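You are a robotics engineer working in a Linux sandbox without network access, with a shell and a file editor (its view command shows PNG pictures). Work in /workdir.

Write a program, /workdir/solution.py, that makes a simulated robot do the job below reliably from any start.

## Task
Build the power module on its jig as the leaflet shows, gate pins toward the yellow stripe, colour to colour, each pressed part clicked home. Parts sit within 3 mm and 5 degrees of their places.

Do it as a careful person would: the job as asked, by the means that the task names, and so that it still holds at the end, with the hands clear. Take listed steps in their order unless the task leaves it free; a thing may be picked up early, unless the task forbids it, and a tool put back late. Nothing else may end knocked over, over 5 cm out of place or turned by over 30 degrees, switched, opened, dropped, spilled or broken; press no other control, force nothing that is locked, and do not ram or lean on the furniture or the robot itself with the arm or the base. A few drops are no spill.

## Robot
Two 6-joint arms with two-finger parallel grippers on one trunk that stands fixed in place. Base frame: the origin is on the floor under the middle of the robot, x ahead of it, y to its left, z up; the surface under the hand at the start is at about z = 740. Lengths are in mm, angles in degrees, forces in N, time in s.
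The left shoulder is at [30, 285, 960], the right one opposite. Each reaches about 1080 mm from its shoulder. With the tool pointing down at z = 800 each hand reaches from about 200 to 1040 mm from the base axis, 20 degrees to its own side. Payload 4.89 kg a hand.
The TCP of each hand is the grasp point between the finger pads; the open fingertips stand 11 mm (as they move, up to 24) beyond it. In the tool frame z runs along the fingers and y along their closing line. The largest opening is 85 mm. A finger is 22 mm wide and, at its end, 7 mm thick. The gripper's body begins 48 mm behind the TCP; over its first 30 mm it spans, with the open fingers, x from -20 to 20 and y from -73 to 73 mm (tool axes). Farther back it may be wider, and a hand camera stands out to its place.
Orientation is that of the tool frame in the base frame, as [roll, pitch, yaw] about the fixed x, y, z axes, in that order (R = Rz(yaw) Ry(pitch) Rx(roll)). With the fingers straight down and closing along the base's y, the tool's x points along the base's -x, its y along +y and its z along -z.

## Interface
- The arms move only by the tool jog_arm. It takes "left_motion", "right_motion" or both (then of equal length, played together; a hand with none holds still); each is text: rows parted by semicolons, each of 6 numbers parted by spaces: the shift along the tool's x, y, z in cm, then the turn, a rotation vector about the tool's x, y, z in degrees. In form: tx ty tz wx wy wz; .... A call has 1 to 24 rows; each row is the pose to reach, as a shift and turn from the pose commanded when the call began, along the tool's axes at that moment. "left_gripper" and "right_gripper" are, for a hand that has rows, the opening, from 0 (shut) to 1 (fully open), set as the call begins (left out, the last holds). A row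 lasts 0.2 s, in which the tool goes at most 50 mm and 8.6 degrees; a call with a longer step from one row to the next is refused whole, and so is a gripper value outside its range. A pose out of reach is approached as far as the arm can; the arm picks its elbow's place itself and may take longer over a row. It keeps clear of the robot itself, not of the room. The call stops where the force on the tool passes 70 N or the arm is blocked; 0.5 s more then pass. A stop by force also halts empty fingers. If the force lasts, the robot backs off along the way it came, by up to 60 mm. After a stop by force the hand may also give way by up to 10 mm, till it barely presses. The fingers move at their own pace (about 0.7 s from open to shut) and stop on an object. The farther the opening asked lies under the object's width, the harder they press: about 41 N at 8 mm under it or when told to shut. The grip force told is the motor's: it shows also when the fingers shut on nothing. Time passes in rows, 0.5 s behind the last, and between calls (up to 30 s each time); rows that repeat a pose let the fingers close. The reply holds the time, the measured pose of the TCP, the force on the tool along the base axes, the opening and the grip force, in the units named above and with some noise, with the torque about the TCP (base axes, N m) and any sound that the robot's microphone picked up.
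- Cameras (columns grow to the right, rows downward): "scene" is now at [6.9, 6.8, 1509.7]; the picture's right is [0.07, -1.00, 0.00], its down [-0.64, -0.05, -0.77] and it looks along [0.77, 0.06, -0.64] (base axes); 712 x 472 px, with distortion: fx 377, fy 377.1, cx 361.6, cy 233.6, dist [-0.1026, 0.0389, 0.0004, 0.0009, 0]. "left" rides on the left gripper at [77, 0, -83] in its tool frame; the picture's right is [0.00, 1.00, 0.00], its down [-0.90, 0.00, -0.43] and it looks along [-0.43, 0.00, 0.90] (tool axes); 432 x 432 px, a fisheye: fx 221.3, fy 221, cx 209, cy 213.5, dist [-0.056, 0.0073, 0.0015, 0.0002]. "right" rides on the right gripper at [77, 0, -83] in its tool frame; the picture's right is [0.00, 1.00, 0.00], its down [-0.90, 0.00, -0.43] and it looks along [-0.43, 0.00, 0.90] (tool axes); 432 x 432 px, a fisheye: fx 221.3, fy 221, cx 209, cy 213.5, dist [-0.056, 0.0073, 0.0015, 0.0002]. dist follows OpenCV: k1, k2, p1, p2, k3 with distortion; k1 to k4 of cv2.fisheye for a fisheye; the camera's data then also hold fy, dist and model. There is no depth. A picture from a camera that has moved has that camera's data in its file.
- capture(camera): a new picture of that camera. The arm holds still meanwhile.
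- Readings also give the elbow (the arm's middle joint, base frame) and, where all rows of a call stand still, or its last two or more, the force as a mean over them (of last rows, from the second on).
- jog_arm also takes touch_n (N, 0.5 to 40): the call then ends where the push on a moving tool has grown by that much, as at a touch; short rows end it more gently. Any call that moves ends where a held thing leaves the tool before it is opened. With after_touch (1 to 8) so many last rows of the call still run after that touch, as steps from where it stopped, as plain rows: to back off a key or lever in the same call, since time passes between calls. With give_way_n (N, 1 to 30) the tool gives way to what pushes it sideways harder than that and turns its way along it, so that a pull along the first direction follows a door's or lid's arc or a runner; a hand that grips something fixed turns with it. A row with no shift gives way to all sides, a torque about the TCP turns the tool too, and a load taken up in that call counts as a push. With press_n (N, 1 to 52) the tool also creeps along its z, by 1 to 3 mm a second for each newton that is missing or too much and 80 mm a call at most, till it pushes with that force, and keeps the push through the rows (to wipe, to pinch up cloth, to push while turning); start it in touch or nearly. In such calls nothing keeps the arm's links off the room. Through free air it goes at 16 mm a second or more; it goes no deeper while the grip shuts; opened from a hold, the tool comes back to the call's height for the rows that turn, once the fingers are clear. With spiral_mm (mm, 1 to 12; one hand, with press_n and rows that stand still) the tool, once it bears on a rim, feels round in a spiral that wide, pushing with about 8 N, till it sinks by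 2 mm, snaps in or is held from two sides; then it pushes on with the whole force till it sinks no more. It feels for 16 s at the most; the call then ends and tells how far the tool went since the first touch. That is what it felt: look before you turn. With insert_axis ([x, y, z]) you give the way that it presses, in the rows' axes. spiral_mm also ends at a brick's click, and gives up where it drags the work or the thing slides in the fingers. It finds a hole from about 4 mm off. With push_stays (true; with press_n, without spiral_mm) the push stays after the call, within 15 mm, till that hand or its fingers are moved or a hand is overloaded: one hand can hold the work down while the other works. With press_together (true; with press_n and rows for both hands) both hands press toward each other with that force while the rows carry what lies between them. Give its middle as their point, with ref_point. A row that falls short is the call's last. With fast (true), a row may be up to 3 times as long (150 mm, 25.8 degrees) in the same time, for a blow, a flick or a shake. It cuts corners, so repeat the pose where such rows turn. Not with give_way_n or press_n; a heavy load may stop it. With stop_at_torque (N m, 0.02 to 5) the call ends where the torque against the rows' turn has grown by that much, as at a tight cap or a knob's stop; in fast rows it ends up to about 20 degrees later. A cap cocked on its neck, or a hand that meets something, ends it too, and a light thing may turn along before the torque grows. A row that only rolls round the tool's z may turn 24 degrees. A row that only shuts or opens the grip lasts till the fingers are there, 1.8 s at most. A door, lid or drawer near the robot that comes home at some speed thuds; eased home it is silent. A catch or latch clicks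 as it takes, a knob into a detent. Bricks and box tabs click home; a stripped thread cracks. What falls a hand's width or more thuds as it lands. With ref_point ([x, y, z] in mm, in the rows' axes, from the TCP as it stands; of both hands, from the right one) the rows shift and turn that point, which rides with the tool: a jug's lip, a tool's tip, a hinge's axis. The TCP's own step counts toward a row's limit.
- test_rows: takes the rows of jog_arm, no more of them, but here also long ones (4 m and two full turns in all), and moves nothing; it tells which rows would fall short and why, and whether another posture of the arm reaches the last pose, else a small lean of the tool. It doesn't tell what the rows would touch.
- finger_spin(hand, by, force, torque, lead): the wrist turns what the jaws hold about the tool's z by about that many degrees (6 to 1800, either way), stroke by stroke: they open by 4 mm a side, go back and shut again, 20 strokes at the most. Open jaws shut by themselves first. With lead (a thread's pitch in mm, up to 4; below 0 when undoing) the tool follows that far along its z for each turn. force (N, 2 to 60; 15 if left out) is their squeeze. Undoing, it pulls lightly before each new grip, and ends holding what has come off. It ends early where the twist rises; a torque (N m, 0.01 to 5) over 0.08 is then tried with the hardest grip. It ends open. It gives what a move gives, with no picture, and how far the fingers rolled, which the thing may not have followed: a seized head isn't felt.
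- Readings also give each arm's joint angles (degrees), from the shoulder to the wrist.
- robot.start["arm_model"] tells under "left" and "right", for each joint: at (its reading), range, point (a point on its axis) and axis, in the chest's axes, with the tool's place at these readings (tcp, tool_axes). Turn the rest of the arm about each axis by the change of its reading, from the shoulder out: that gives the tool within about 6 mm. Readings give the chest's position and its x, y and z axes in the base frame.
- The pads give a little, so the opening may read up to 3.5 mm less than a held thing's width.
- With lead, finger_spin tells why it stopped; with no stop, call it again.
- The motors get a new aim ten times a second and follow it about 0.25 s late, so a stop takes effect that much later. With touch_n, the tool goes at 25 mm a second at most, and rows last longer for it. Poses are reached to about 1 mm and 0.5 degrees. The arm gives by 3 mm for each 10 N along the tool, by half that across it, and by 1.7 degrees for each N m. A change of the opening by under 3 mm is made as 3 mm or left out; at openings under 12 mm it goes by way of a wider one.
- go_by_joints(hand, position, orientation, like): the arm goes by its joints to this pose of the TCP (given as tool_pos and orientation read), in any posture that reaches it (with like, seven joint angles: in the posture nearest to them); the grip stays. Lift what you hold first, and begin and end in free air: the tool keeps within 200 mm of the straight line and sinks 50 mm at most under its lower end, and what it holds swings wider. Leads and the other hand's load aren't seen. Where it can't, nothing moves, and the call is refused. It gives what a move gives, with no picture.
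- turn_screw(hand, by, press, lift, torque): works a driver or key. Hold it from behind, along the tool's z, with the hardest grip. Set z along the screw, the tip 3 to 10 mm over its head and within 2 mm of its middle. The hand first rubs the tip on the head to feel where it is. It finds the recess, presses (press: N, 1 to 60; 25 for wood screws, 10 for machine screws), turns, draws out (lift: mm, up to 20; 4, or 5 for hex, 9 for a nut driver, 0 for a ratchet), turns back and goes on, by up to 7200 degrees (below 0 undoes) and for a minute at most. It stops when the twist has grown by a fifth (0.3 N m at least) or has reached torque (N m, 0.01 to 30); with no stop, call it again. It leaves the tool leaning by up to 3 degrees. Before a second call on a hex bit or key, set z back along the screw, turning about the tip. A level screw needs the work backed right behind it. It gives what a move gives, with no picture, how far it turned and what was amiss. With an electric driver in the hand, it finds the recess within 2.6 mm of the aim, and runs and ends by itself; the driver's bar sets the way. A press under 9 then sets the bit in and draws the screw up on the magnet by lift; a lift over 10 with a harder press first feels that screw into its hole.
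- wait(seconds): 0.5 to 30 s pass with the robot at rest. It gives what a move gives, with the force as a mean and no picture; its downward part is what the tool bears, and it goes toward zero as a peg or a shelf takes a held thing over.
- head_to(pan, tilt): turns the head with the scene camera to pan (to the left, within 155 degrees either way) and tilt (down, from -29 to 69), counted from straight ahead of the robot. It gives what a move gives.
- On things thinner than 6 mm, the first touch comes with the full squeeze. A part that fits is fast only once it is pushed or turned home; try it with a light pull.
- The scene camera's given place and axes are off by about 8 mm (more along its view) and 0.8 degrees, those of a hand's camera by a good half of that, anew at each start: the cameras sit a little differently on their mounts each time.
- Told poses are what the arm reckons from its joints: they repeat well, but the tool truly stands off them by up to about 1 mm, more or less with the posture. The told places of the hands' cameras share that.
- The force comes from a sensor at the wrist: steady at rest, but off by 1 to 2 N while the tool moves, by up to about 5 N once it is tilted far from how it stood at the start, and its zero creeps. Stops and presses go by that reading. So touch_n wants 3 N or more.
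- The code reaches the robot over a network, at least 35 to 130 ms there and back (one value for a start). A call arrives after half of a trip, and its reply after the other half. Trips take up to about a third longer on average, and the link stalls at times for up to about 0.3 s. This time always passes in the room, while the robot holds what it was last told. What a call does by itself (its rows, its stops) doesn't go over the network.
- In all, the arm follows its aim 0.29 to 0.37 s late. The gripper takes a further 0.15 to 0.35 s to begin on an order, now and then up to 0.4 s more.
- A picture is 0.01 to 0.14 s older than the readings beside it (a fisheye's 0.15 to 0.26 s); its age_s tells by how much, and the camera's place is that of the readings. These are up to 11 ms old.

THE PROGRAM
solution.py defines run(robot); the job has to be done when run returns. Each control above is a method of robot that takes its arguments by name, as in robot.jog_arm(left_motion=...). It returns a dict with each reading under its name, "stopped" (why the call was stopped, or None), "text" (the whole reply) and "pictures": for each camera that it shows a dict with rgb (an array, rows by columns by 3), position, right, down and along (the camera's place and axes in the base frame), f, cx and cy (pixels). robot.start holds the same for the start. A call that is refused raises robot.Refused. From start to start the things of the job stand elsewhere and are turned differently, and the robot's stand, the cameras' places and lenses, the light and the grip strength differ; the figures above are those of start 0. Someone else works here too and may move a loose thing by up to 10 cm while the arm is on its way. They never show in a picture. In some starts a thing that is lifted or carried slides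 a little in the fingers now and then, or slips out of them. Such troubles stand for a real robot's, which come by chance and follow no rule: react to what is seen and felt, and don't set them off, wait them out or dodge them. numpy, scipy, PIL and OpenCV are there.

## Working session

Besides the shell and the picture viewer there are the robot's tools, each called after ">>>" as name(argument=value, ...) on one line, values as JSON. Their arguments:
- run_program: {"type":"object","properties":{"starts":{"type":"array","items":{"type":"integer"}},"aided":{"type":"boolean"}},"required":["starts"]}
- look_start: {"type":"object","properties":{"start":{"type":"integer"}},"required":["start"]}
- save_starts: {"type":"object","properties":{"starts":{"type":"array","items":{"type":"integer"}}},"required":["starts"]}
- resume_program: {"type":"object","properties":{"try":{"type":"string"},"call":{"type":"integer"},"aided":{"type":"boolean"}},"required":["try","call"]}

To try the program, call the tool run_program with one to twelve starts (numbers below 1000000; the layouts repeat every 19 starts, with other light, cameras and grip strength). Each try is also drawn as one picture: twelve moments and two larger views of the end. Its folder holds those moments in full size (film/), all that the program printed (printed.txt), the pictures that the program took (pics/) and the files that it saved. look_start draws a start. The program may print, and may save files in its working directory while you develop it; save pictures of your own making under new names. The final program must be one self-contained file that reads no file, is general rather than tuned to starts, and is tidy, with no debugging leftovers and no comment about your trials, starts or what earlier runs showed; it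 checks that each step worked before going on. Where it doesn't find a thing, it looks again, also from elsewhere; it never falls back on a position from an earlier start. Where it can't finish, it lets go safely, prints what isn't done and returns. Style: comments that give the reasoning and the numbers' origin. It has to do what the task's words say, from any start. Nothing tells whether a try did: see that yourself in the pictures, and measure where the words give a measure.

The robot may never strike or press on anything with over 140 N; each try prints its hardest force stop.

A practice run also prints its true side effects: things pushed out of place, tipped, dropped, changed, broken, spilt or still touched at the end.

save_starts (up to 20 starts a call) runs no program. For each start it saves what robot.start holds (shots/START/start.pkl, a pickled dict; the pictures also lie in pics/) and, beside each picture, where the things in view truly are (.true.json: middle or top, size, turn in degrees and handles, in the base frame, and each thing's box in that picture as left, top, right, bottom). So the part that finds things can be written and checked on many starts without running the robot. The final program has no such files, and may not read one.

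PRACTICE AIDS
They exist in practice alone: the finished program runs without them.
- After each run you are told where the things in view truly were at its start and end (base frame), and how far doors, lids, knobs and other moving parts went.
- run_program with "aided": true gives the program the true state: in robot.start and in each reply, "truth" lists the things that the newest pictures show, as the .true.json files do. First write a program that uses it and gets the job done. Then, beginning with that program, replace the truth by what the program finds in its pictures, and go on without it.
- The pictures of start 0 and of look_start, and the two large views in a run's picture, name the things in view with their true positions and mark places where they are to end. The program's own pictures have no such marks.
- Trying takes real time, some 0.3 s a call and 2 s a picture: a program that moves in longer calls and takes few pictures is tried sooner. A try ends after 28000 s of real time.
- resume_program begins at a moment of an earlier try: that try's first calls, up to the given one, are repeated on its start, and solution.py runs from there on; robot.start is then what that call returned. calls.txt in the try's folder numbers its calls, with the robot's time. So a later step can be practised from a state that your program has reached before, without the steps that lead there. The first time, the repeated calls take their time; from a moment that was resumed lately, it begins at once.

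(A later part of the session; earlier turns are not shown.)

```bash
cd /workdir; cat src/c_vision.py src/d_room.py
```

```text
# ---------------------------------------------------------------------------------------------- seeing

PIXEL_GRID = np.stack(np.meshgrid(np.linspace(0.04, 0.96, 30), np.linspace(0.04, 0.96, 30)), -1).reshape(-1, 2)
SHADED_BENCH = 0.8              # beside a part, the bench shows between 0.6 and 1 of its brightness
MISFIT = 4.0                    # a colour that is two tolerances off counts as simply different


def told_pose(picture):
    u, _, vt = np.linalg.svd(np.array([picture['right'], picture['down'], picture['along']], float).T)
    return pose(u @ vt, picture['position'])


def trace(origin, rays, bodies):
    """Cast rays into the models: the distance to the first hit and the colour there (nan: not known)."""
    depth = np.full(len(rays), np.inf)
    colour = np.full((len(rays), 3), SHADED_BENCH, np.float32)
    for body in bodies:
        start, local = apply(inverse(body.T), origin), rays @ body.T[:3, :3]
        for solid in body.shape.solids:
            to_middle = (solid.low + solid.high) / 2 - start
            size = np.sum((solid.high - solid.low) ** 2) / 4
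            near = np.flatnonzero((local @ to_middle) ** 2 >= to_middle @ to_middle - size)
            if not len(near):
                continue
            slope = local[near] @ solid.normals.T
            with np.errstate(divide='ignore', invalid='ignore'):
                reach = (solid.offsets - solid.normals @ start) / slope
            entering = np.where(slope < 0, reach, -np.inf)
            enter, leave = entering.max(1), np.where(slope >= 0, reach, np.inf).min(1)
            hit = (enter < leave) & (enter > 0) & (enter < depth[near])
            depth[near[hit]] = enter[hit]
            if solid.colour is None:
                colour[near[hit]] = np.nan
            else:                   # the light comes from above: an upright face is half as bright, or less if it shines
                up = np.clip(solid.normals @ body.T[2, :3], 0, 1)[entering[hit].argmax(1), None]
                shade = 0.38 + 0.66 * up ** 3 if solid.colour == 'brass' else 0.5 + 0.5 * up
                colour[near[hit]] = COLOURS[solid.colour] * shade
    return depth, colour


class View:
    """One picture with the pose of its camera, and the hand in front of it."""

    def __init__(self, picture, T, tool=None, opening=0.0):
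        self.T, self.tool, self.opening = T, tool, opening
        self.image = picture['rgb'].astype(np.float32)
        self.size = np.array(self.image.shape[1::-1])
        self.focal = np.array([picture['f'], picture['fy']])
        self.centre = np.array([picture['cx'], picture['cy']])
        self.lens, self.fisheye = np.array(picture['dist'], float), picture['model'] == 'fisheye'

    @property
    def eye(self):
        return self.T[:3, 3]

    @property
    def hand(self):
        return [] if self.tool is None else [Body(s, self.tool) for s in hand_shapes(round(self.opening * 5) / 5)]

    def project(self, points, T=None):
        T = self.T if T is None else T
        q, k = (points - T[:3, 3]) @ T[:3, :3], self.lens
        if self.fisheye:
            radius = np.maximum(np.hypot(q[..., 0], q[..., 1]), 1e-9)
            angle = np.arctan2(radius, q[..., 2])
            scale = angle * np.polyval([k[3], k[2], k[1], k[0], 1], angle ** 2) / radius
            return q[..., :2] * scale[..., None] * self.focal + self.centre
        a, b = q[..., 0] / q[..., 2], q[..., 1] / q[..., 2]
        r2 = a * a + b * b
        scale = np.polyval([k[4], k[1], k[0], 1], r2)
        return np.stack([a * scale + 2 * k[2] * a * b + k[3] * (r2 + 2 * a * a),
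                         b * scale + 2 * k[3] * a * b + k[2] * (r2 + 2 * b * b)], -1) * self.focal + self.centre

    def rays(self, pixels):
        matrix = np.array([[self.focal[0], 0, self.centre[0]], [0, self.focal[1], self.centre[1]], [0, 0, 1]])
        undistort = cv2.fisheye.undistortPoints if self.fisheye else cv2.undistortPoints
        flat = undistort(np.ascontiguousarray(pixels, float).reshape(-1, 1, 2), matrix, self.lens).reshape(-1, 2)
        return unit(np.c_[flat, np.ones(len(flat))]) @ self.T[:3, :3].T

    def shows(self, pixels, margin=3):
        """Whether pixels lie in the picture; a fisheye is black beyond 220 pixels from its middle."""
        inside = np.all((pixels > margin) & (pixels < self.size - 1 - margin), -1)
        return inside & (np.linalg.norm(pixels - self.centre, axis=-1) < 220 - margin) if self.fisheye else inside

    def sample(self, pixels):
        pixels = pixels.astype(np.float32)
        return cv2.remap(self.image, pixels[..., 0], pixels[..., 1], cv2.INTER_CUBIC)

    def balance(self, bodies, area):
        """Scale the colours so that the bench, as seen inside `area` beside the known things, is (1, 1, 1)."""
        pixels = PIXEL_GRID * self.size
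        pixels = pixels[self.shows(pixels)]
        rays = self.rays(pixels)
        points = self.eye + rays * ((BENCH_Z - self.eye[2]) / np.minimum(rays[:, 2:], -1e-6))
        bare = np.isinf(trace(self.eye, rays, self.hand + bodies)[0])
        inside = bare & np.all((points[:, :2] > area[0]) & (points[:, :2] < area[1]), 1)
        colours = self.sample(pixels[None, inside if inside.sum() > 10 else bare])[0]
        self.image /= np.maximum(np.median(colours, 0), 1)
        return self


# Fine fit: the picture is compared with the ray-traced model on short lines across the model's edges.

STEP = 0.5                      # pixels between the samples of such a line
LINE = np.arange(-6, 6.1, STEP)
BLUR = cv2.getGaussianKernel(9, 0.9 / STEP).T       # the cameras blur by about 0.9 pixels


def slopes(profiles):
    smooth = cv2.filter2D(profiles, -1, BLUR, borderType=cv2.BORDER_REPLICATE)
    return np.gradient(smooth, axis=1)


def peak(scores):
    """Index of each row's maximum, refined by a parabola and counted from the row's middle."""
    rows, best = np.arange(len(scores)), np.clip(scores.argmax(1), 1, scores.shape[1] - 2)
    left, middle, right = scores[rows, best - 1], scores[rows, best], scores[rows, best + 1]
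    fraction = np.clip((left - right) / np.minimum(2 * (left - 2 * middle + right), -1e-9), -1, 1)
    return best, best + fraction - scores.shape[1] // 2


class Edges:
    """Where a picture shows the edges of a body, searched within `reach` pixels of where they should be."""

    def __init__(self, view, body, others, reach):
        shape, R = body.shape, body.T[:3, :3]
        self.view = view
        to_eye = unit(apply(inverse(body.T), view.eye) - shape.points)
        front_1, front_2 = np.sum(shape.normals_1 * to_eye, 1) > 0, np.sum(shape.normals_2 * to_eye, 1) > 0
        points = apply(body.T, shape.points)
        pixels = view.project(points)
        chosen = np.flatnonzero(np.where(shape.outline, front_1 != front_2, front_1 | front_2)
                                & view.shows(pixels, reach + 4))
        bodies = [body] + [b for b in view.hand if b.shape is not shape] + [b for b in others if b is not body]
        if len(chosen):
            sight = points[chosen] - view.eye
            chosen = chosen[trace(view.eye, unit(sight), bodies)[0] > np.linalg.norm(sight, axis=1) - 0.5]
        self.points, self.pixels, self.across = shape.points[chosen], pixels[chosen], np.zeros((len(chosen), 2))
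        self.weights, self.expected = np.zeros(len(chosen)), 0
        if len(chosen):
            along = unit(view.project(points[chosen] + 0.1 * shape.tangents[chosen] @ R.T) - self.pixels)
            self.across = along[:, ::-1] * (-1, 1)
            self.search(along, bodies, reach)

    def search(self, along, bodies, reach):
        view, count = self.view, len(self.pixels)
        lines = self.pixels[:, None] + (LINE[:, None] + np.array([-STEP, STEP])[:, None, None, None] / 4) \
            * self.across[:, None]
        model = trace(view.eye, view.rays(lines), bodies)[1].reshape(2, count, len(LINE), 3).mean(0)
        known = ~np.isnan(model[:, 6:-6]).any((1, 2))
        model = slopes(cv2.filter2D(np.nan_to_num(model, nan=0.3), -1, BLUR, borderType=cv2.BORDER_REPLICATE))
        window = np.exp(-LINE ** 2 / 8)[:, None]            # heeds the two pixels on either side of the edge
        template = model * window
        strength = np.sqrt(np.sum(template * model, (1, 2)))
        extra = int(reach / STEP) + 1
        wide = np.arange(-len(LINE) // 2 + 1 - extra, len(LINE) // 2 + 1 + extra) * STEP
        lines = self.pixels[:, None] + wide[:, None] * self.across[:, None]
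        seen = slopes(sum(view.sample(lines + side * along[:, None]) for side in (-0.8, 0, 0.8)) / 3)

        def correlate(profiles):
            windows = np.lib.stride_tricks.sliding_window_view(profiles, len(LINE), axis=1)
            return windows, np.einsum('nkcl,nlc->nk', windows, template)

        windows, scores = correlate(seen)
        best, offset = peak(scores)
        # The window pulls the peak toward a neighbouring edge; the model matched with itself tells by how much.
        own = peak(correlate(np.pad(model, ((0, 0), (3, 3), (0, 0))))[1])[1]
        rows = np.arange(count)
        energy = np.sqrt(np.sum(windows[rows, best] ** 2 * window.T, (1, 2)))
        likeness = scores[rows, best] / np.maximum(energy * strength, 1e-9)
        useful = known & (strength > 0.06) & (np.abs(own) < 1)
        found = useful & (likeness > 0.6) & (energy > 0.25 * strength) & (np.abs(offset) < extra - 0.5)
        self.pixels = self.pixels + ((offset - own) * STEP)[:, None] * self.across
        self.weights = found * np.clip(np.minimum(energy, strength) / 0.25, 0, 1) * likeness ** 2
        self.expected = int(useful.sum())

    def errors(self, T, camera=None):
        return np.sum((self.view.project(apply(T, self.points), camera) - self.pixels) * self.across, 1)

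    def residuals(self, T, camera=None):
        return (self.errors(T, camera) * self.weights)[self.weights > 0]


def solve(residuals, count, reach):
    """Robust least squares from zero; errors beyond a sixth of the search's reach count less and less."""
    return least_squares(residuals, np.zeros(count), loss='cauchy', f_scale=reach / 6, max_nfev=25, xtol=1e-3).x


# How far a fit may stray, as (x, y, z, about x, about y, about z); zero holds that freedom fast.
FLAT = (5, 5, 0, 0, 0, 10)
HELD_FAST = (0, 0, 0, 0, 0, 0)
FREE = (5, 5, 5, 10, 10, 10)


def fit(body, views, others, spread, axes=np.eye(3), reaches=(4, 2.5, 1.5), riders=()):
    """The pose that lays the edges of a body, and of the `riders` fixed to it, on those in the views.

    Also returns the share of the edges that agree.
    """
    spread, group = np.array(spread, float), [body, *riders]
    free, change = spread > 0, np.zeros(6)
    others = [b for b in others if b not in group]

    def motion(step):
        total = change.copy()
        total[free] += step
        return nudged(np.eye(4), np.r_[axes @ total[:3], axes @ total[3:]], body.middle)

    for reach in reaches:
        moved = [Body(b.shape, motion(0) @ b.T) for b in group]
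        edge_sets = [(Edges(view, now, moved + others, reach), b.T) for view in views for b, now in zip(group, moved)]

        def residuals(step):
            M = motion(step)        # straying by the whole spread weighs like one edge point 0.3 pixels off
            return np.concatenate([edges.residuals(M @ T) for edges, T in edge_sets]
                                  + [0.3 * (change[free] + step) / spread[free]])

        if free.any():
            change[free] += solve(residuals, free.sum(), reach)
    M = motion(0)
    found = sum(np.sum((edges.weights > 0) & (np.abs(edges.errors(M @ T)) < 1)) for edges, T in edge_sets)
    return M @ body.T, found / max(8, sum(edges.expected for edges, _ in edge_sets))


def shading(body, view):
    """Evidence from the faint marks that face the camera: from -1 for each that is absent to 1 for each that shows."""
    evidence = 0.0
    for normal, dark, light, contrast in body.shape.shades:
        dark, light = apply(body.T, np.array(dark, float)), apply(body.T, np.array(light, float))
        facing = (body.T[:3, :3] @ normal) @ unit(view.eye - dark.mean(0))
        if facing > 0.4:
            dark, light = (view.sample(view.project(points)[None]).mean() for points in (dark, light))
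            evidence += facing * np.clip((1 - dark / light) / contrast - 1, -1, 1)
    return evidence


# Coarse search: the picture is laid flat on the bench and matched with the parts' coloured silhouettes.

# Least and most brightness of the dull colours, as multiples of the bench's.  Black parts shine up to 0.7.
SHADES = {'bench': (0.80, 1.25), 'black': (0.1, 0.68), 'well': (0.15, 0.8), 'hole': (0.05, 0.55),
          'cream': (1.25, 2.6), 'silver': (1.33, 2.6), 'pink': (0.75, 2.1)}


def misfit(image, name):
    """How unlike a colour each pixel is.  Shade and a blur with grey are forgiven, a wrong hue is not."""
    colour, light = COLOURS[name], image.mean(-1)
    darkest, brightest = SHADES.get(name, (0.25 * colour.mean(), 1.35 * colour.mean()))
    tint, tints = colour / colour.mean() - 1, image - light[..., None]
    depth = np.clip(tints @ tint / (tint @ tint + 1e-3), 0.5 * light, 1.4 * light)
    tolerance = 0.03 + 0.05 * light + 0.08 * depth * np.linalg.norm(tint)
    return np.minimum(np.sum((tints - depth[..., None] * tint) ** 2, -1) / tolerance ** 2
                      + ((light - np.clip(light, darkest, brightest)) / (0.02 + 0.06 * light)) ** 2, MISFIT)


class Flat:
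    """Part of a view, projected on the bench.  Columns run along the base's x, rows along its y."""

    def __init__(self, view, middle, reach, step, hiding=()):
        self.view, self.low, self.step = view, np.array(middle[:2], float) - reach, step
        x, y = np.meshgrid(*(low + np.arange(0, 2 * reach, step) for low in self.low))
        self.points = np.stack([x, y, np.full_like(x, BENCH_Z)], -1).astype(float)
        pixels = view.project(self.points)
        self.valid = view.shows(pixels).astype(np.uint8)
        rays = unit(self.points[1::3, 1::3] - view.eye)
        hidden = np.isfinite(trace(view.eye, rays.reshape(-1, 3), view.hand)[0]).reshape(rays.shape[:2])
        self.valid[cv2.dilate(cv2.resize(hidden.astype(np.uint8), x.shape[::-1]), np.ones((5, 5))) > 0] = 0
        for body in hiding:
            self.hide(body)
        self.image = self.evened(view.sample(pixels))
        self.misfit = functools.lru_cache(maxsize=None)(lambda name: misfit(self.image, name))
        self.unexpected = self.misfit('bench')

    def evened(self, image):
        """The image without the soft shadows and the sheen, which spread over 20 mm and more."""
        light = image.mean(-1)
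        grey = (self.valid > 0) & (np.ptp(image, axis=-1) < 0.15 * light) & (light > 0.7) & (light < 1.35)
        small = cv2.resize(np.dstack([image, np.ones_like(light)]) * grey[..., None], None, fx=0.25, fy=0.25,
                           interpolation=cv2.INTER_AREA)
        small = cv2.GaussianBlur(small, (0, 0), 20 / self.step / 4) + 0.005
        return image / cv2.resize(small[..., :3] / small[..., 3:], light.shape[::-1])

    def cells(self, points):
        """Where points in the room fall in this image, as (column, row)."""
        eye = self.view.eye
        scale = (eye[2] - BENCH_Z) / np.maximum(eye[2] - points[..., 2:], 1)
        return (eye[:2] + (points[..., :2] - eye[:2]) * scale - self.low) / self.step

    def paint(self, image, body, value_of, corner=(0, 0)):
        """Fill the outline of each of the body's solids, the highest last."""
        placed = [(apply(body.T, solid.corners), solid) for solid in body.shape.solids]
        for corners, solid in sorted(placed, key=lambda item: item[0][:, 2].max() + item[1].mark):
            if not solid.mark or body.T[2, 2] > 0.5:
                cells = self.cells(corners) - corner
                middle = cells.mean(0)          # the fill takes in its border: draw it in by 0.4 cells
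                cells -= 0.4 * unit(cells - middle)
                cv2.fillConvexPoly(image, cv2.convexHull(np.round(cells * 16).astype(np.int32)), value_of(solid),
                                   shift=4)

    def silhouette(self, body, grown=0.0):
        mask = np.zeros_like(self.valid)
        self.paint(mask, body, lambda solid: 1)
        return cv2.dilate(mask, np.ones((2 * round(grown / self.step) + 1,) * 2)) > 0

    def hide(self, body):
        self.valid[self.silhouette(body, 1.5)] = 0

    def expect(self, bodies):
        """Take these bodies into the background, so that a part on top of them shows by what it changes."""
        names, labels = list(COLOURS), np.zeros_like(self.valid)
        for body in bodies:
            self.paint(labels, body, lambda solid: names.index(solid.colour or 'bench'))
        self.unexpected = np.min([np.where(cv2.dilate(np.uint8(labels == i), np.ones((3, 3))), self.misfit(names[i]), MISFIT)
                                  for i in np.unique(labels)], 0)
        return self

    def shows(self, place):
        column, row = np.round((place - self.low) / self.step).astype(int)
        return self.valid[row, column] > 0

    def gain(self, name):
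        """From -1 where the background shows to +1 where this colour does; 0 where neither or nothing is seen."""
        return ((self.unexpected - self.misfit(name)) * self.valid / MISFIT).astype(np.float32)

    def in_sight(self, body):
        """The share of a body's outline that this view shows."""
        whole = cv2.contourArea(cv2.convexHull(self.cells(apply(body.T, body.shape.corners)).astype(np.float32)))
        return np.count_nonzero(self.silhouette(body) * self.valid) / whole

    def likeness(self, body, only=None):
        """How far the body's outline is filled with its colours, or with one of them (1), rather than bare bench (-1)."""
        names = sorted({solid.colour for solid in body.shape.solids})
        labels = np.zeros_like(self.valid)
        self.paint(labels, body, lambda solid: (names.index(solid.colour) + 1) * (only in (None, solid.colour)))
        return sum(self.gain(name)[labels == i + 1].sum() for i, name in enumerate(names)) \
            / max(1, np.count_nonzero(labels * self.valid))

    def seeds(self, kind):
        """Middles of the patches that have the kind's colour and could be as large as it."""
        sizes, footprint = np.sort(kind.high - kind.low), np.prod((kind.high - kind.low)[:2])
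        mask = (self.gain(kind.colour) > 0.3).astype(np.uint8)
        mask = cv2.morphologyEx(mask, cv2.MORPH_CLOSE, np.ones((3, 3)))
        seeds = []
        for width in (7, 1):        # first without the thin shadows that may join a dark part to its neighbours
            cores = cv2.morphologyEx(mask, cv2.MORPH_OPEN, np.ones((math.ceil(width / self.step) | 1,) * 2))
            _, _, stats, middles = cv2.connectedComponentsWithStats(cores)
            seeds += [place for area, place in zip(stats[1:, 4] * self.step ** 2, self.low + middles[1:] * self.step)
                      if 0.2 * footprint < area < 6 * sizes[1] * sizes[2] and all(math.dist(place, s) > 4 for s in seeds)]
        return seeds

    def match(self, kind, seed, rests=None, slack=None):
        """The best resting poses of a kind near a seed: a list of (explained mm2, share explained, pose)."""
        names = sorted({solid.colour for solid in kind.solids})
        half = int((1.45 * kind.radius + 6) / self.step) + 2
        slack = int((0.35 * kind.radius + 3 if slack is None else slack) / self.step) + 1
        middle = np.round((seed - self.low) / self.step).astype(int)
        maps = [cv2.getRectSubPix(np.pad(self.gain(name), 1), (2 * (half + slack) + 1,) * 2, tuple(middle + 1.0))
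                for name in names]
        ring_map = -np.maximum(maps[names.index(kind.colour)], 0)       # its colour must not go on around it
        eye, results = self.view.eye, []
        for rest, height in itertools.product(rests or kind.rests, kind.risers):
            shrink = 1 - (apply(kind.resting(rest, 0, 0, 0, height), kind.middle)[2] - BENCH_Z) / (eye[2] - BENCH_Z)
            place = eye[:2] + (self.low + middle * self.step - eye[:2]) * shrink

            def tried(yaw):
                T = kind.resting(rest, *place, yaw, height)
                labels = np.zeros((2 * half + 1,) * 2, np.uint8)
                self.paint(labels, Body(kind, T), lambda solid: names.index(solid.colour) + 1, middle - half)
                ring = (cv2.dilate(labels, np.ones((5, 5))) > 0) & (labels == 0)
                score = sum(cv2.matchTemplate(gain, mask.astype(np.float32), cv2.TM_CCORR) for gain, mask in
                            [(ring_map, ring)] + [(gain, labels == i + 1) for i, gain in enumerate(maps)])
                _, best, _, cell = cv2.minMaxLoc(score)
                T = shift(*(np.array(cell) - slack) * self.step * shrink, 0) @ T
                return best * self.step ** 2, best / max(1, np.count_nonzero(labels)), T, yaw

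            span = 360 if abs(rest[2, 2]) < 0.5 else (kind.turns + (360,))[1]
            coarse = 15 if kind.radius < 40 else 7.5
            best = max(map(tried, np.arange(0, span, coarse)), key=lambda r: r[0])
            yaws = [best[3] + d for d in (0, -coarse / 3, coarse / 3)]
            for turned in range(0, span, 180 if kind.large else 90):    # the sides of a part may differ little
                results.append(max((tried(yaw + turned) for yaw in yaws), key=lambda r: r[0])[:3])
        return sorted(results, key=lambda r: -r[0])


# Search in all six freedoms, for a part that has fallen on something.

@functools.lru_cache(maxsize=None)
def surface(kind, count=70):
    """Points on a part as it shows from its six sides: their places, their normals times their areas, their colours."""
    random, size, rows = np.random.default_rng(0), kind.high - kind.low, []
    for normal in np.vstack([np.eye(3), -np.eye(3)]):
        eye, area = kind.middle + 5000 * normal, size.prod() / abs(size @ normal) / count
        rays = unit(random.uniform(kind.low, kind.high, (count, 3)) - eye)
        depths = np.array([trace(eye, rays, [Body(Shape([solid], 1e4), np.eye(4))])[0] for solid in kind.solids])
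        for ray, depth, solid in zip(rays, depths.min(0), np.take(kind.solids, depths.argmin(0))):
            if np.isfinite(depth):
                weight = 4 if solid.colour == kind.telltale else 1
                rows.append((eye + depth * ray - kind.middle, normal * area * weight, list(COLOURS).index(solid.colour)))
    return tuple(map(np.array, zip(*rows)))


def tumbled_pose(kind, flats, middle, reach, random):
    """The pose in which a part explains most of what is unexpected in the views: a swarm of guesses closes in on it."""
    points, normals, colours = surface(kind)
    gains = [np.array([flat.gain(name) if i in colours else flat.valid for i, name in enumerate(COLOURS)]) for flat in flats]

    def shown(flat, gain, places, colour):
        cells = np.clip(np.round(flat.cells(places)).astype(int), 0, len(flat.valid) - 1)
        return gain[colour, cells[..., 1], cells[..., 0]]

    # It begins at points that have the part's colour in every view, half of the guesses lying as the part can rest.
    places = random.uniform((*(middle[:2] - reach), BENCH_Z), (*(middle[:2] + reach), BENCH_Z + 75), (600000, 3))
    colour = list(COLOURS).index(kind.telltale or kind.colour)
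    places = places[np.argsort(-sum(shown(flat, gain, places, colour) for flat, gain in zip(flats, gains)))[:3000]]
    rests = np.array([turn(Z, random.uniform(0, 360)) @ kind.rests[i % len(kind.rests)] for i in range(1500)])[:, :3, :3]
    turns = random.permutation(np.concatenate([rests, rests if kind.large else Rotation.random(1500, random).as_matrix()]))
    for scale in 0.78 ** np.arange(14):
        places = places + random.normal(0, 0.3 * scale * kind.radius, places.shape) * (1, 1, 0.3 if kind.large else 1)
        turns = Rotation.from_rotvec(random.normal(0, 0.3 * scale, places.shape)).as_matrix() @ turns
        placed, score = places[:, None] + points @ turns.transpose(0, 2, 1), 0
        for flat, gain in zip(flats, gains):
            facing = np.einsum('nij,ni->nj', turns, unit(flat.view.eye - places)) @ normals.T
            score = score + np.sum(np.maximum(facing, 0) * shown(flat, gain, placed, colours), 1)
        score -= np.maximum(BENCH_Z - 2 - placed[..., 2].min(1), 0) * 20 * kind.radius      # not through the bench
        best = np.repeat(np.argsort(-score)[:200], 15)
        places, turns = places[best], turns[best]
    return pose(turns[0], places[0]) @ shift(*-kind.middle)


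# ---------------------------------------------------------------------------------------------- clearance

FAR = 30.0                      # gaps wider than this are not told apart


class Blocks:
    """Boxes with rounded edges, as arrays; a ball is a box of no size."""

    def __init__(self, rows):
        self.middles, self.axes, self.halves, self.radii = (np.array(column, float) for column in zip(*rows))


def block_rows(bodies, radius=0.0):
    return [(apply(body.T, (solid.low + solid.high) / 2), body.T[:3, :3], (solid.high - solid.low) / 2, radius)
            for body in bodies for solid in body.shape.blocks]


def gaps(middles, axes, halves, radii, fixed):
    """The least gap to the `fixed` blocks for each of several placings of a set of moving blocks.

    Near pairs are tested along the separating axes of two boxes, which never overstates a gap.
    """
    local = np.einsum('fij,nmfi->nmfj', fixed.axes, middles[:, :, None] - fixed.middles)
    outside = local - np.clip(local, -fixed.halves, fixed.halves)
    n, m, f = np.nonzero(np.linalg.norm(outside, axis=-1) < (np.linalg.norm(halves, axis=1) + radii + FAR)[:, None])
    own, other = axes[n, m], fixed.axes[f]
    crossed = np.cross(own.transpose(0, 2, 1)[:, :, None], other.transpose(0, 2, 1)[:, None]).reshape(-1, 9, 3)
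    lines = unit(np.concatenate([own.transpose(0, 2, 1), other.transpose(0, 2, 1), crossed,
                                 np.einsum('pij,pj->pi', other, outside[n, m, f])[:, None]], 1))
    gap = (np.abs(lines @ (middles[n, m] - fixed.middles[f])[..., None]) - np.abs(lines @ own) @ halves[m, :, None]
           - np.abs(lines @ other) @ fixed.halves[f, :, None])[..., 0].max(1, initial=0) - radii[m] - fixed.radii[f]
    result = np.full(len(middles), FAR)
    np.minimum.at(result, n, gap)
    return result


def hand_rows(narrow, wide):
    """The room, in tool axes, that a hand takes while its opening changes between two values.

    The two pads come first.  The sizes are from the robot's data and from the hand camera's view of its fingers.
    """
    tip, rows = fingertip(narrow), []
    for breadth, thickness, back, front, spare in ((11, 7.3, tip - 38, tip, 0), (11, 12, tip - 38, tip - 11, 1),
                                                   (17, 30, -48, tip - 38, 2)):
        for side in (-1, 1):
            inner, outer = narrow / 2, wide / 2 + thickness
            rows.append(((0, side * (inner + outer) / 2, (back + front) / 2), np.eye(3),
                         (breadth, (outer - inner) / 2, (front - back) / 2), spare))
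    rows.append(((0, 0, -70), np.eye(3), (18, 60 + 0.14 * wide, 20), 3))            # links
    rows.append(((0, 0, -150), np.eye(3), (0, 0, 40), 47))                          # body and force sensor
    rows.append(((62, 0, -95), np.eye(3), (20, 0, 0), 22))                          # camera on its bracket
    return rows
```

```bash
cd /workdir; cat src/e_arm.py src/f_calibration.py
```

```text
# ---------------------------------------------------------------------------------------------- arms

# The arm's build, read off the joint axes in robot.start['arm_model'].
SHOULDER = np.array([60.0, 420.0, 960.0])       # of the left arm; the right one is its mirror image
UPPER_ARM, FOREARM, SIDE_STEP, WRIST_STEP, HAND_LENGTH = 425.0, 392.0, 134.0, 100.0, 242.0
LONGEST = 813.5                 # the span of upper arm and forearm with the elbow bent by 10 degrees
WRIST_RADIUS = 72.0             # the housings of the wrist joints, with 5 mm to spare
WIDEST = 85.0
ROW_LENGTH, ROW_TURN, ROW_COUNT = 44.0, 7.6, 24     # a little under the limits of jog_arm
POINTING_DOWN = turn(Y, 180)
TOUCH = 3.5                     # the force sensor is off by up to 2 N while the tool moves
TRAVEL_HEIGHT = 46.0            # the tallest loose part is 38 mm high, and may not be where it was last seen


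class Hand:
    """One arm with its gripper and its camera."""

    def __init__(self, robot, side):
        self.robot, self.side, self.sign = robot, side, 1 if side == 'left' else -1
        self.shoulder = SHOULDER * (1, self.sign, 1)
        self.limits = np.delete(np.array(robot.start['arm_model'][side]['range']), 2, 0)
        self.limits[2, 0], self.limits[4] = 9, (25, 155)    # near a straight elbow or wrist, small moves need fast joints
        self.clicks = 0                     # how many have been heard while this hand moved
        self.read(robot.start)
        self.aim = self.T                   # the commanded pose, from which the rows of a call count
        self.mounts = [inverse(self.T) @ told_pose(robot.start['pictures'][side])]
        self.mount = self.mounts[0]         # the camera in the tool's frame, as told
        self.mount_error = np.eye(4)        # from the told camera to the true one
        self.load = None                    # the held part, in the tool's frame
        self.holds = False                  # whether the fingers still have it

    def read(self, reply):
        rotation = Rotation.from_euler('xyz', reply[self.side + '_orientation'], degrees=True).as_matrix()
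        self.T = pose(rotation, reply[self.side + '_tool_pos'])
        self.opening = max(0.0, min(WIDEST, reply[self.side + '_opening']))
        self.force = np.array(reply.get(self.side + '_mean force', reply[self.side + '_force']), float)
        self.clicks += len(re.findall('snap|click', str(reply.get('heard', ''))))
        if reply.get('heard'): dbg('heard', reply['heard'])

    # Kinematics, for arrays of tool poses

    def posture(self, poses):
        """Joint angles (elbow up), the degrees left to the nearest limit, and the middles of the wrist's housings."""
        side, along, across = self.sign, poses[:, :3, 2], poses[:, :3, 0]
        wrist = poses[:, :3, 3] - HAND_LENGTH * along
        away = wrist - self.shoulder
        heading = np.arctan2(away[:, 1], away[:, 0]) \
            + side * np.arcsin(SIDE_STEP / np.maximum(np.hypot(away[:, 0], away[:, 1]), SIDE_STEP))
        ahead = np.c_[np.cos(heading), np.sin(heading), 0 * heading]
        outward = side * np.cross(Z, ahead)
        dip = np.arctan2(-np.sum(along * ahead, 1), -along[:, 2])
        step = np.cos(dip)[:, None] * ahead - np.sin(dip)[:, None] * Z
        knee = wrist - WRIST_STEP * step
        radius, height = np.sum((knee - self.shoulder) * ahead, 1), knee[:, 2] - self.shoulder[2]
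        span = np.hypot(radius, height)
        elbow = np.arccos(np.clip((span ** 2 - UPPER_ARM ** 2 - FOREARM ** 2) / (2 * UPPER_ARM * FOREARM), -1, 1))
        lift = np.arctan2(radius, height) - np.arctan2(FOREARM * np.sin(elbow), UPPER_ARM + FOREARM * np.cos(elbow))
        swing = np.arccos(np.clip(-np.sum(along * outward, 1), -1, 1))
        roll = side * np.arctan2(np.sum(np.cross(step, across) * along, 1), -np.sum(step * across, 1))
        joints = np.degrees(np.c_[-side * heading, lift, elbow, lift + elbow - dip, swing, roll])
        leeway = np.minimum(joints - self.limits[:, 0], self.limits[:, 1] - joints).min(1)
        # The wrist also keeps away from the trunk and from where the other arm rests; 5 mm count as a degree.
        leeway = np.minimum(leeway, np.minimum(side * wrist[:, 1] + 350, wrist[:, 0] - 380) / 5)
        return joints, leeway, np.stack([wrist, knee, knee + SIDE_STEP * outward], 1)

    def orientation(self, joints):
        """The tool's orientations for an array of joint angles."""
        side = self.sign
        angles = np.c_[-side * joints[:, 0], joints[:, 1] + joints[:, 2] - joints[:, 3], side * joints[:, 4]]
        flange = np.array([[-1, 0, 0], [0, 0, -side], [0, -side, 0]])
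        return Rotation.from_euler('ZYX', angles, degrees=True).as_matrix() @ flange \
            @ Rotation.from_euler('z', -side * joints[:, 5:], degrees=True).as_matrix()

    def room(self, poses, obstacles, openings, load=None, leeway=5.0):
        """For each pose: the least gap to the obstacles (negative if out of reach), and the hand's least height.

        The pads are meant to come near the bench, so its gap counts only for the rest of the arm.
        """
        _, left_over, housings = self.posture(poses)
        possible = left_over > leeway
        gap, lowest = np.full(len(poses), -1.0), np.zeros(len(poses))
        if possible.any():
            poses, housings = poses[possible], housings[possible]
            rows = hand_rows(min(openings), max(openings))
            count = len(rows)
            own = Blocks(rows + block_rows([load] if load else []) + [((0, 0, 0), np.eye(3), (0, 0, 0), WRIST_RADIUS)] * 3)
            middles = np.einsum('nij,mj->nmi', poses[:, :3, :3], own.middles) + poses[:, None, :3, 3]
            middles[:, -3:] = housings
            axes = poses[:, None, :3, :3] @ own.axes
            heights = middles[..., 2] - np.sum(np.abs(axes[:, :, 2]) * own.halves, -1) - own.radii - BENCH_Z
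            arm_heights = np.c_[heights[:, 2:count], heights[:, -3:]].min(1)
            gap[possible] = np.minimum(gaps(middles, axes, own.halves, own.radii, obstacles), arm_heights)
            lowest[possible] = heights.min(1)
        return gap, lowest

    def drawn_in(self, poses):
        """The poses, moved toward the shoulder as far as they lie beyond the arm's length."""
        end = self.posture(poses)[2][:, 2] - self.shoulder
        beyond = np.hypot(end[:, 0], end[:, 1]) - np.sqrt(LONGEST ** 2 - end[:, 2] ** 2)
        poses = poses.copy()
        poses[:, :2, 3] -= np.maximum(beyond, 0)[:, None] * unit(end[:, :2])
        return poses

    def path(self, start, goal, timing=1.0):
        """Poses along the straight line, four to a row.  The wrist's joints turn evenly, or late or early."""
        ends = self.posture(np.array([start, goal]))[0]
        for rows in itertools.count(max(1, int(distance(start, goal) / ROW_LENGTH))):
            share = np.linspace(0, 1, 4 * rows + 1)[:, None]
            turned = share ** timing if timing >= 1 else 1 - (1 - share) ** (1 / timing)
            poses = np.tile(np.eye(4), (len(share), 1, 1))
            poses[:, :3, 3] = start[:3, 3] + share * (goal[:3, 3] - start[:3, 3])
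            poses[:, :3, :3] = self.orientation(ends[0] + turned * (ends[1] - ends[0]))
            poses = self.drawn_in(poses)
            if all(angle_between(a, b) < ROW_TURN and distance(a, b) < ROW_LENGTH for a, b in zip(poses[::4], poses[4::4])):
                return poses

    # Moves

    def jog(self, poses, opening=None, **options):
        """One call of jog_arm."""
        start, steps = self.T, [inverse(self.aim) @ T for T in poses]
        options[self.side + '_motion'] = '; '.join(
            ' '.join('%.4f' % value for value in (*step[:3, 3] / 10, *rotation_vector(step))) for step in steps)
        if opening is not None:
            options[self.side + '_gripper'] = min(1.0, max(0.0, opening / WIDEST))
        try:
            reply = self.robot.jog_arm(**options)
        except self.robot.Refused as refusal:
            raise Setback('a move was refused: %s' % refusal) from None
        self.read(reply)
        # The commanded pose is not told.  The arm stops up to half a millimetre beside it, anew at each move, so
        # only a third of what is amiss is taken over; all of it after a stop or a press, which reset that pose.
        amiss = inverse(poses[-1]) @ self.T
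        share = 1 if reply['stopped'] or 'press_n' in options or distance(poses[-1], self.T) > 2.5 else 1 / 3
        self.aim = poses[-1] @ shift(*share * amiss[:3, 3]) @ turn(rotation_vector(amiss), share)
        self.holds = bool(self.load) and self.opening > 1 and 'left the tool' not in str(reply['stopped'])
        if self.load and not self.holds:        # the hand went on for some tenths of a second after the part fell
            way = (self.T - start)[:3, 3]
            self.load.T = inverse(self.T) @ shift(*-unit(way) * min(50, np.linalg.norm(way))) @ self.T @ self.load.T
            raise Setback('the %s slipped out of the fingers' % self.load.shape.name)
        return reply

    def follow(self, poses, opening=None):
        """Move through free air."""
        for first in range(0, len(poses), ROW_COUNT):
            reply = self.jog(poses[first:first + ROW_COUNT], opening)
            if reply['stopped'] or 'out of reach' in reply['text']:
                raise Setback('the %s arm stopped on its way: %s' % (self.side, reply['stopped'] or 'out of reach'))

    def go(self, goal, opening=None, rest=0):
        """Move straight to a pose, and stay there for `rest` rows."""
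        poses = self.path(self.aim, goal)
        self.follow([*poses[4::4], *[poses[-1]] * rest], opening)

    def rise(self, height):
        """Straight up, till the TCP is at least this high over the bench."""
        if self.T[2, 3] < BENCH_Z + height - 2:
            self.go(raised(self.aim, BENCH_Z + height - self.T[2, 3]))

    def feel(self, goal, pace=5.0):
        """Move to a nearby pose by `pace` mm a row; tells whether something was touched on the way."""
        start, count = self.aim, math.ceil(distance(self.aim, goal) / pace + 1e-6)
        change = np.r_[goal[:3, 3] - start[:3, 3], rotation_vector(goal @ inverse(start))]
        poses = [nudged(start, change * min(1, row / count), start[:3, 3]) for row in range(1, count + 2)]
        return any(self.jog(poses[first:first + ROW_COUNT], touch_n=TOUCH)['stopped']
                   for first in range(0, len(poses), ROW_COUNT))

    def grip(self, opening):
        self.jog([self.aim], opening)

    def route(self, start, goal, obstacles, openings):
        """The lowest way across that is clear, as the poses between going straight up and straight down."""
        for height in BENCH_Z + np.arange(70, 330, 12):
            ends = [raised(T, max(0, height - T[2, 3])) for T in (start, goal)]
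            for timing in (1, 2, 0.5):
                poses = self.path(*ends, timing)
                gap, lowest = self.room(poses, obstacles, openings, self.load, 0)
                if gap.min() > 8 and lowest.min() > TRAVEL_HEIGHT:
                    return poses
                if gap.min() >= 0:
                    break           # it is within reach, so only more height can help
        return None

    def travel(self, goal, obstacles, opening=None):
        """Go up, across and down.  The opening changes on the way across."""
        openings = (self.opening, self.opening if opening is None else opening)
        poses = self.route(self.T, goal, obstacles, openings)
        if poses is None:
            raise Setback('the %s arm has no clear way' % self.side)
        if distance(self.T, poses[0]) > 2:
            self.go(poses[0])
        if distance(poses[-1], goal) > 2:
            self.follow(poses[4::4], opening)
            self.go(goal, rest=1)
        else:
            self.follow([*poses[4::4], poses[-1], poses[-1]], opening)

    # Pictures

    def photograph(self):
        """A picture and the opening.  The camera's told pose has less noise than the tool's, so it replaces it."""
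        picture = self.robot.capture(camera=self.side)['pictures'][self.side]
        self.mounts.append(inverse(self.T) @ told_pose(picture))
        mean = np.mean(self.mounts, 0)
        self.mount = pose(Rotation.from_matrix(mean[:3, :3]).as_matrix(), mean[:3, 3])
        self.T = told_pose(picture) @ inverse(self.mount)
        return picture, self.opening

    def view(self, picture, opening):
        told = told_pose(picture)
        return View(picture, told @ self.mount_error, told @ inverse(self.mount), opening)

    def toward_shoulder(self, point, degrees, bearing=0.0):
        """The turn that tips the vertical at a point toward the shoulder, or `bearing` beside it."""
        return turn(apply(turn(Z, bearing), unit(np.cross(Z, self.shoulder - point))), degrees)

    def sight_poses(self, point, reach, slant, bearing=0.0, pitch=0.0):
        """Tool poses, all round the line of sight, that put the camera `reach` away from a point.

        The line is `slant` off the vertical, toward the shoulder or `bearing` beside it.  The fingers are parallel
        to it, or turned by `pitch` about their closing line, which brings the point nearer to the picture's middle.
        """
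        line = self.toward_shoulder(point, slant, bearing)
        poses = np.array([line @ turn(Z, yaw) @ POINTING_DOWN @ turn(Y, pitch) for yaw in range(0, 360, 15)])
        poses[:, :3, 3] = point + reach * line[:3, 2] - poses[:, :3, :3] @ (self.mount @ self.mount_error)[:3, 3]
        return poses

    def effort(self, poses, start=None):
        """How far the joints have to turn to these poses."""
        joints = self.posture(np.concatenate([[self.T if start is None else start], poses]))[0]
        return np.abs(joints[1:] - joints[0]).max(1)

# ---------------------------------------------------------------------------------------------- calibration

def find_jig(views):
    """The jig's pose, roughly, from whichever view shows most of it."""
    found = []
    for view in views:
        flat = Flat(view, view.eye, 330, 3.0)
        found += [flat.match(JIG, seed)[0] for seed in flat.seeds(JIG)]
    if not found or max(share for _, share, _ in found) < 0.3:
        raise Setback('the jig is not in sight')
    return max(found, key=lambda match: match[0])[2]


def calibration_poses(hand, jig, obstacles, count=8):
    """Views of the jig that differ as much as can be, since only turns tell where the camera sits."""
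    point = apply(jig, np.array([0, 0, BED_Z]))
    poses = np.concatenate([hand.sight_poses(point, reach, slant, bearing, 12)[::2] for reach, slant, bearing in
                            [(170, 0, 0)] + [(195, 26, bearing) for bearing in range(0, 360, 45)] + [(210, 38, 0)]])
    gap, lowest = hand.room(poses, obstacles, (hand.opening,))
    poses = poses[(gap > 15) & (lowest > TRAVEL_HEIGHT + 10)]
    chosen = [poses[np.argmin(poses[:, 2, 2])]]
    while len(chosen) < count:
        chosen.append(max(poses, key=lambda T: min(angle_between(T, other) + 2 * np.degrees(
            np.linalg.norm(T[:3, 2] - other[:3, 2])) for other in chosen)))
    rolls = hand.posture(np.array([hand.T] + chosen))[0][:, 5]
    return [chosen[i] for i in np.argsort(rolls[1:] * (1 if rolls[0] < 0 else -1))]


def calibrate(hand, views, jig):
    """Set the error of the camera's mount so that all views agree on the jig; returns the jig's pose."""
    sightings = []
    for view in views:
        flat = Flat(view, jig[:3, 3], 220, 2.0)
        body = Body(JIG, flat.match(JIG, jig[:2, 3], slack=24)[0][2])
        body.T, quality = fit(body, [view], [], FREE, reaches=(8, 5, 2.5, 1.5))
        if quality > 0.5:
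            sightings.append(Edges(view, body, [], 1.5))
    if len(sightings) < 4:
        raise Setback('the %s camera sees too little of the jig' % hand.side)

    def unpacked(values):
        placed = nudged(jig, np.r_[values[6:8], BENCH_Z - jig[2, 3], 0, 0, values[8]], jig[:3, 3])
        return shift(*values[:3]) @ turn(values[3:6]), placed, values[9:].reshape(-1, 3)

    def residuals(values):
        # The arm's own error, which changes with its posture, is a small shift of each view: 0.3 mm of it
        # weighs like a dozen edge points a third of a pixel off.
        error, placed, slips = unpacked(values)
        return np.concatenate([edges.residuals(placed, shift(*slip) @ edges.view.T @ error)
                               for edges, slip in zip(sightings, slips)] + [3.5 * slips.ravel()])

    for reach in (4, 2.5, None):        # a view that went astray by itself is drawn back by the others
        values = least_squares(residuals, np.zeros(9 + 3 * len(sightings)), loss='soft_l1', f_scale=0.5, xtol=1e-3).x
        error, jig, slips = unpacked(values)
        hand.mount_error = hand.mount_error @ error
        for view in views:
            view.T = view.T @ error
        if reach:
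            sightings = [Edges(view, Body(JIG, jig), [], reach) for view in views]
    dbg('cal', hand.side, hand.mount_error[:3, 3], rotation_vector(hand.mount_error), jig[:3, 3], 'slips', slips.std(0))
    return jig
```

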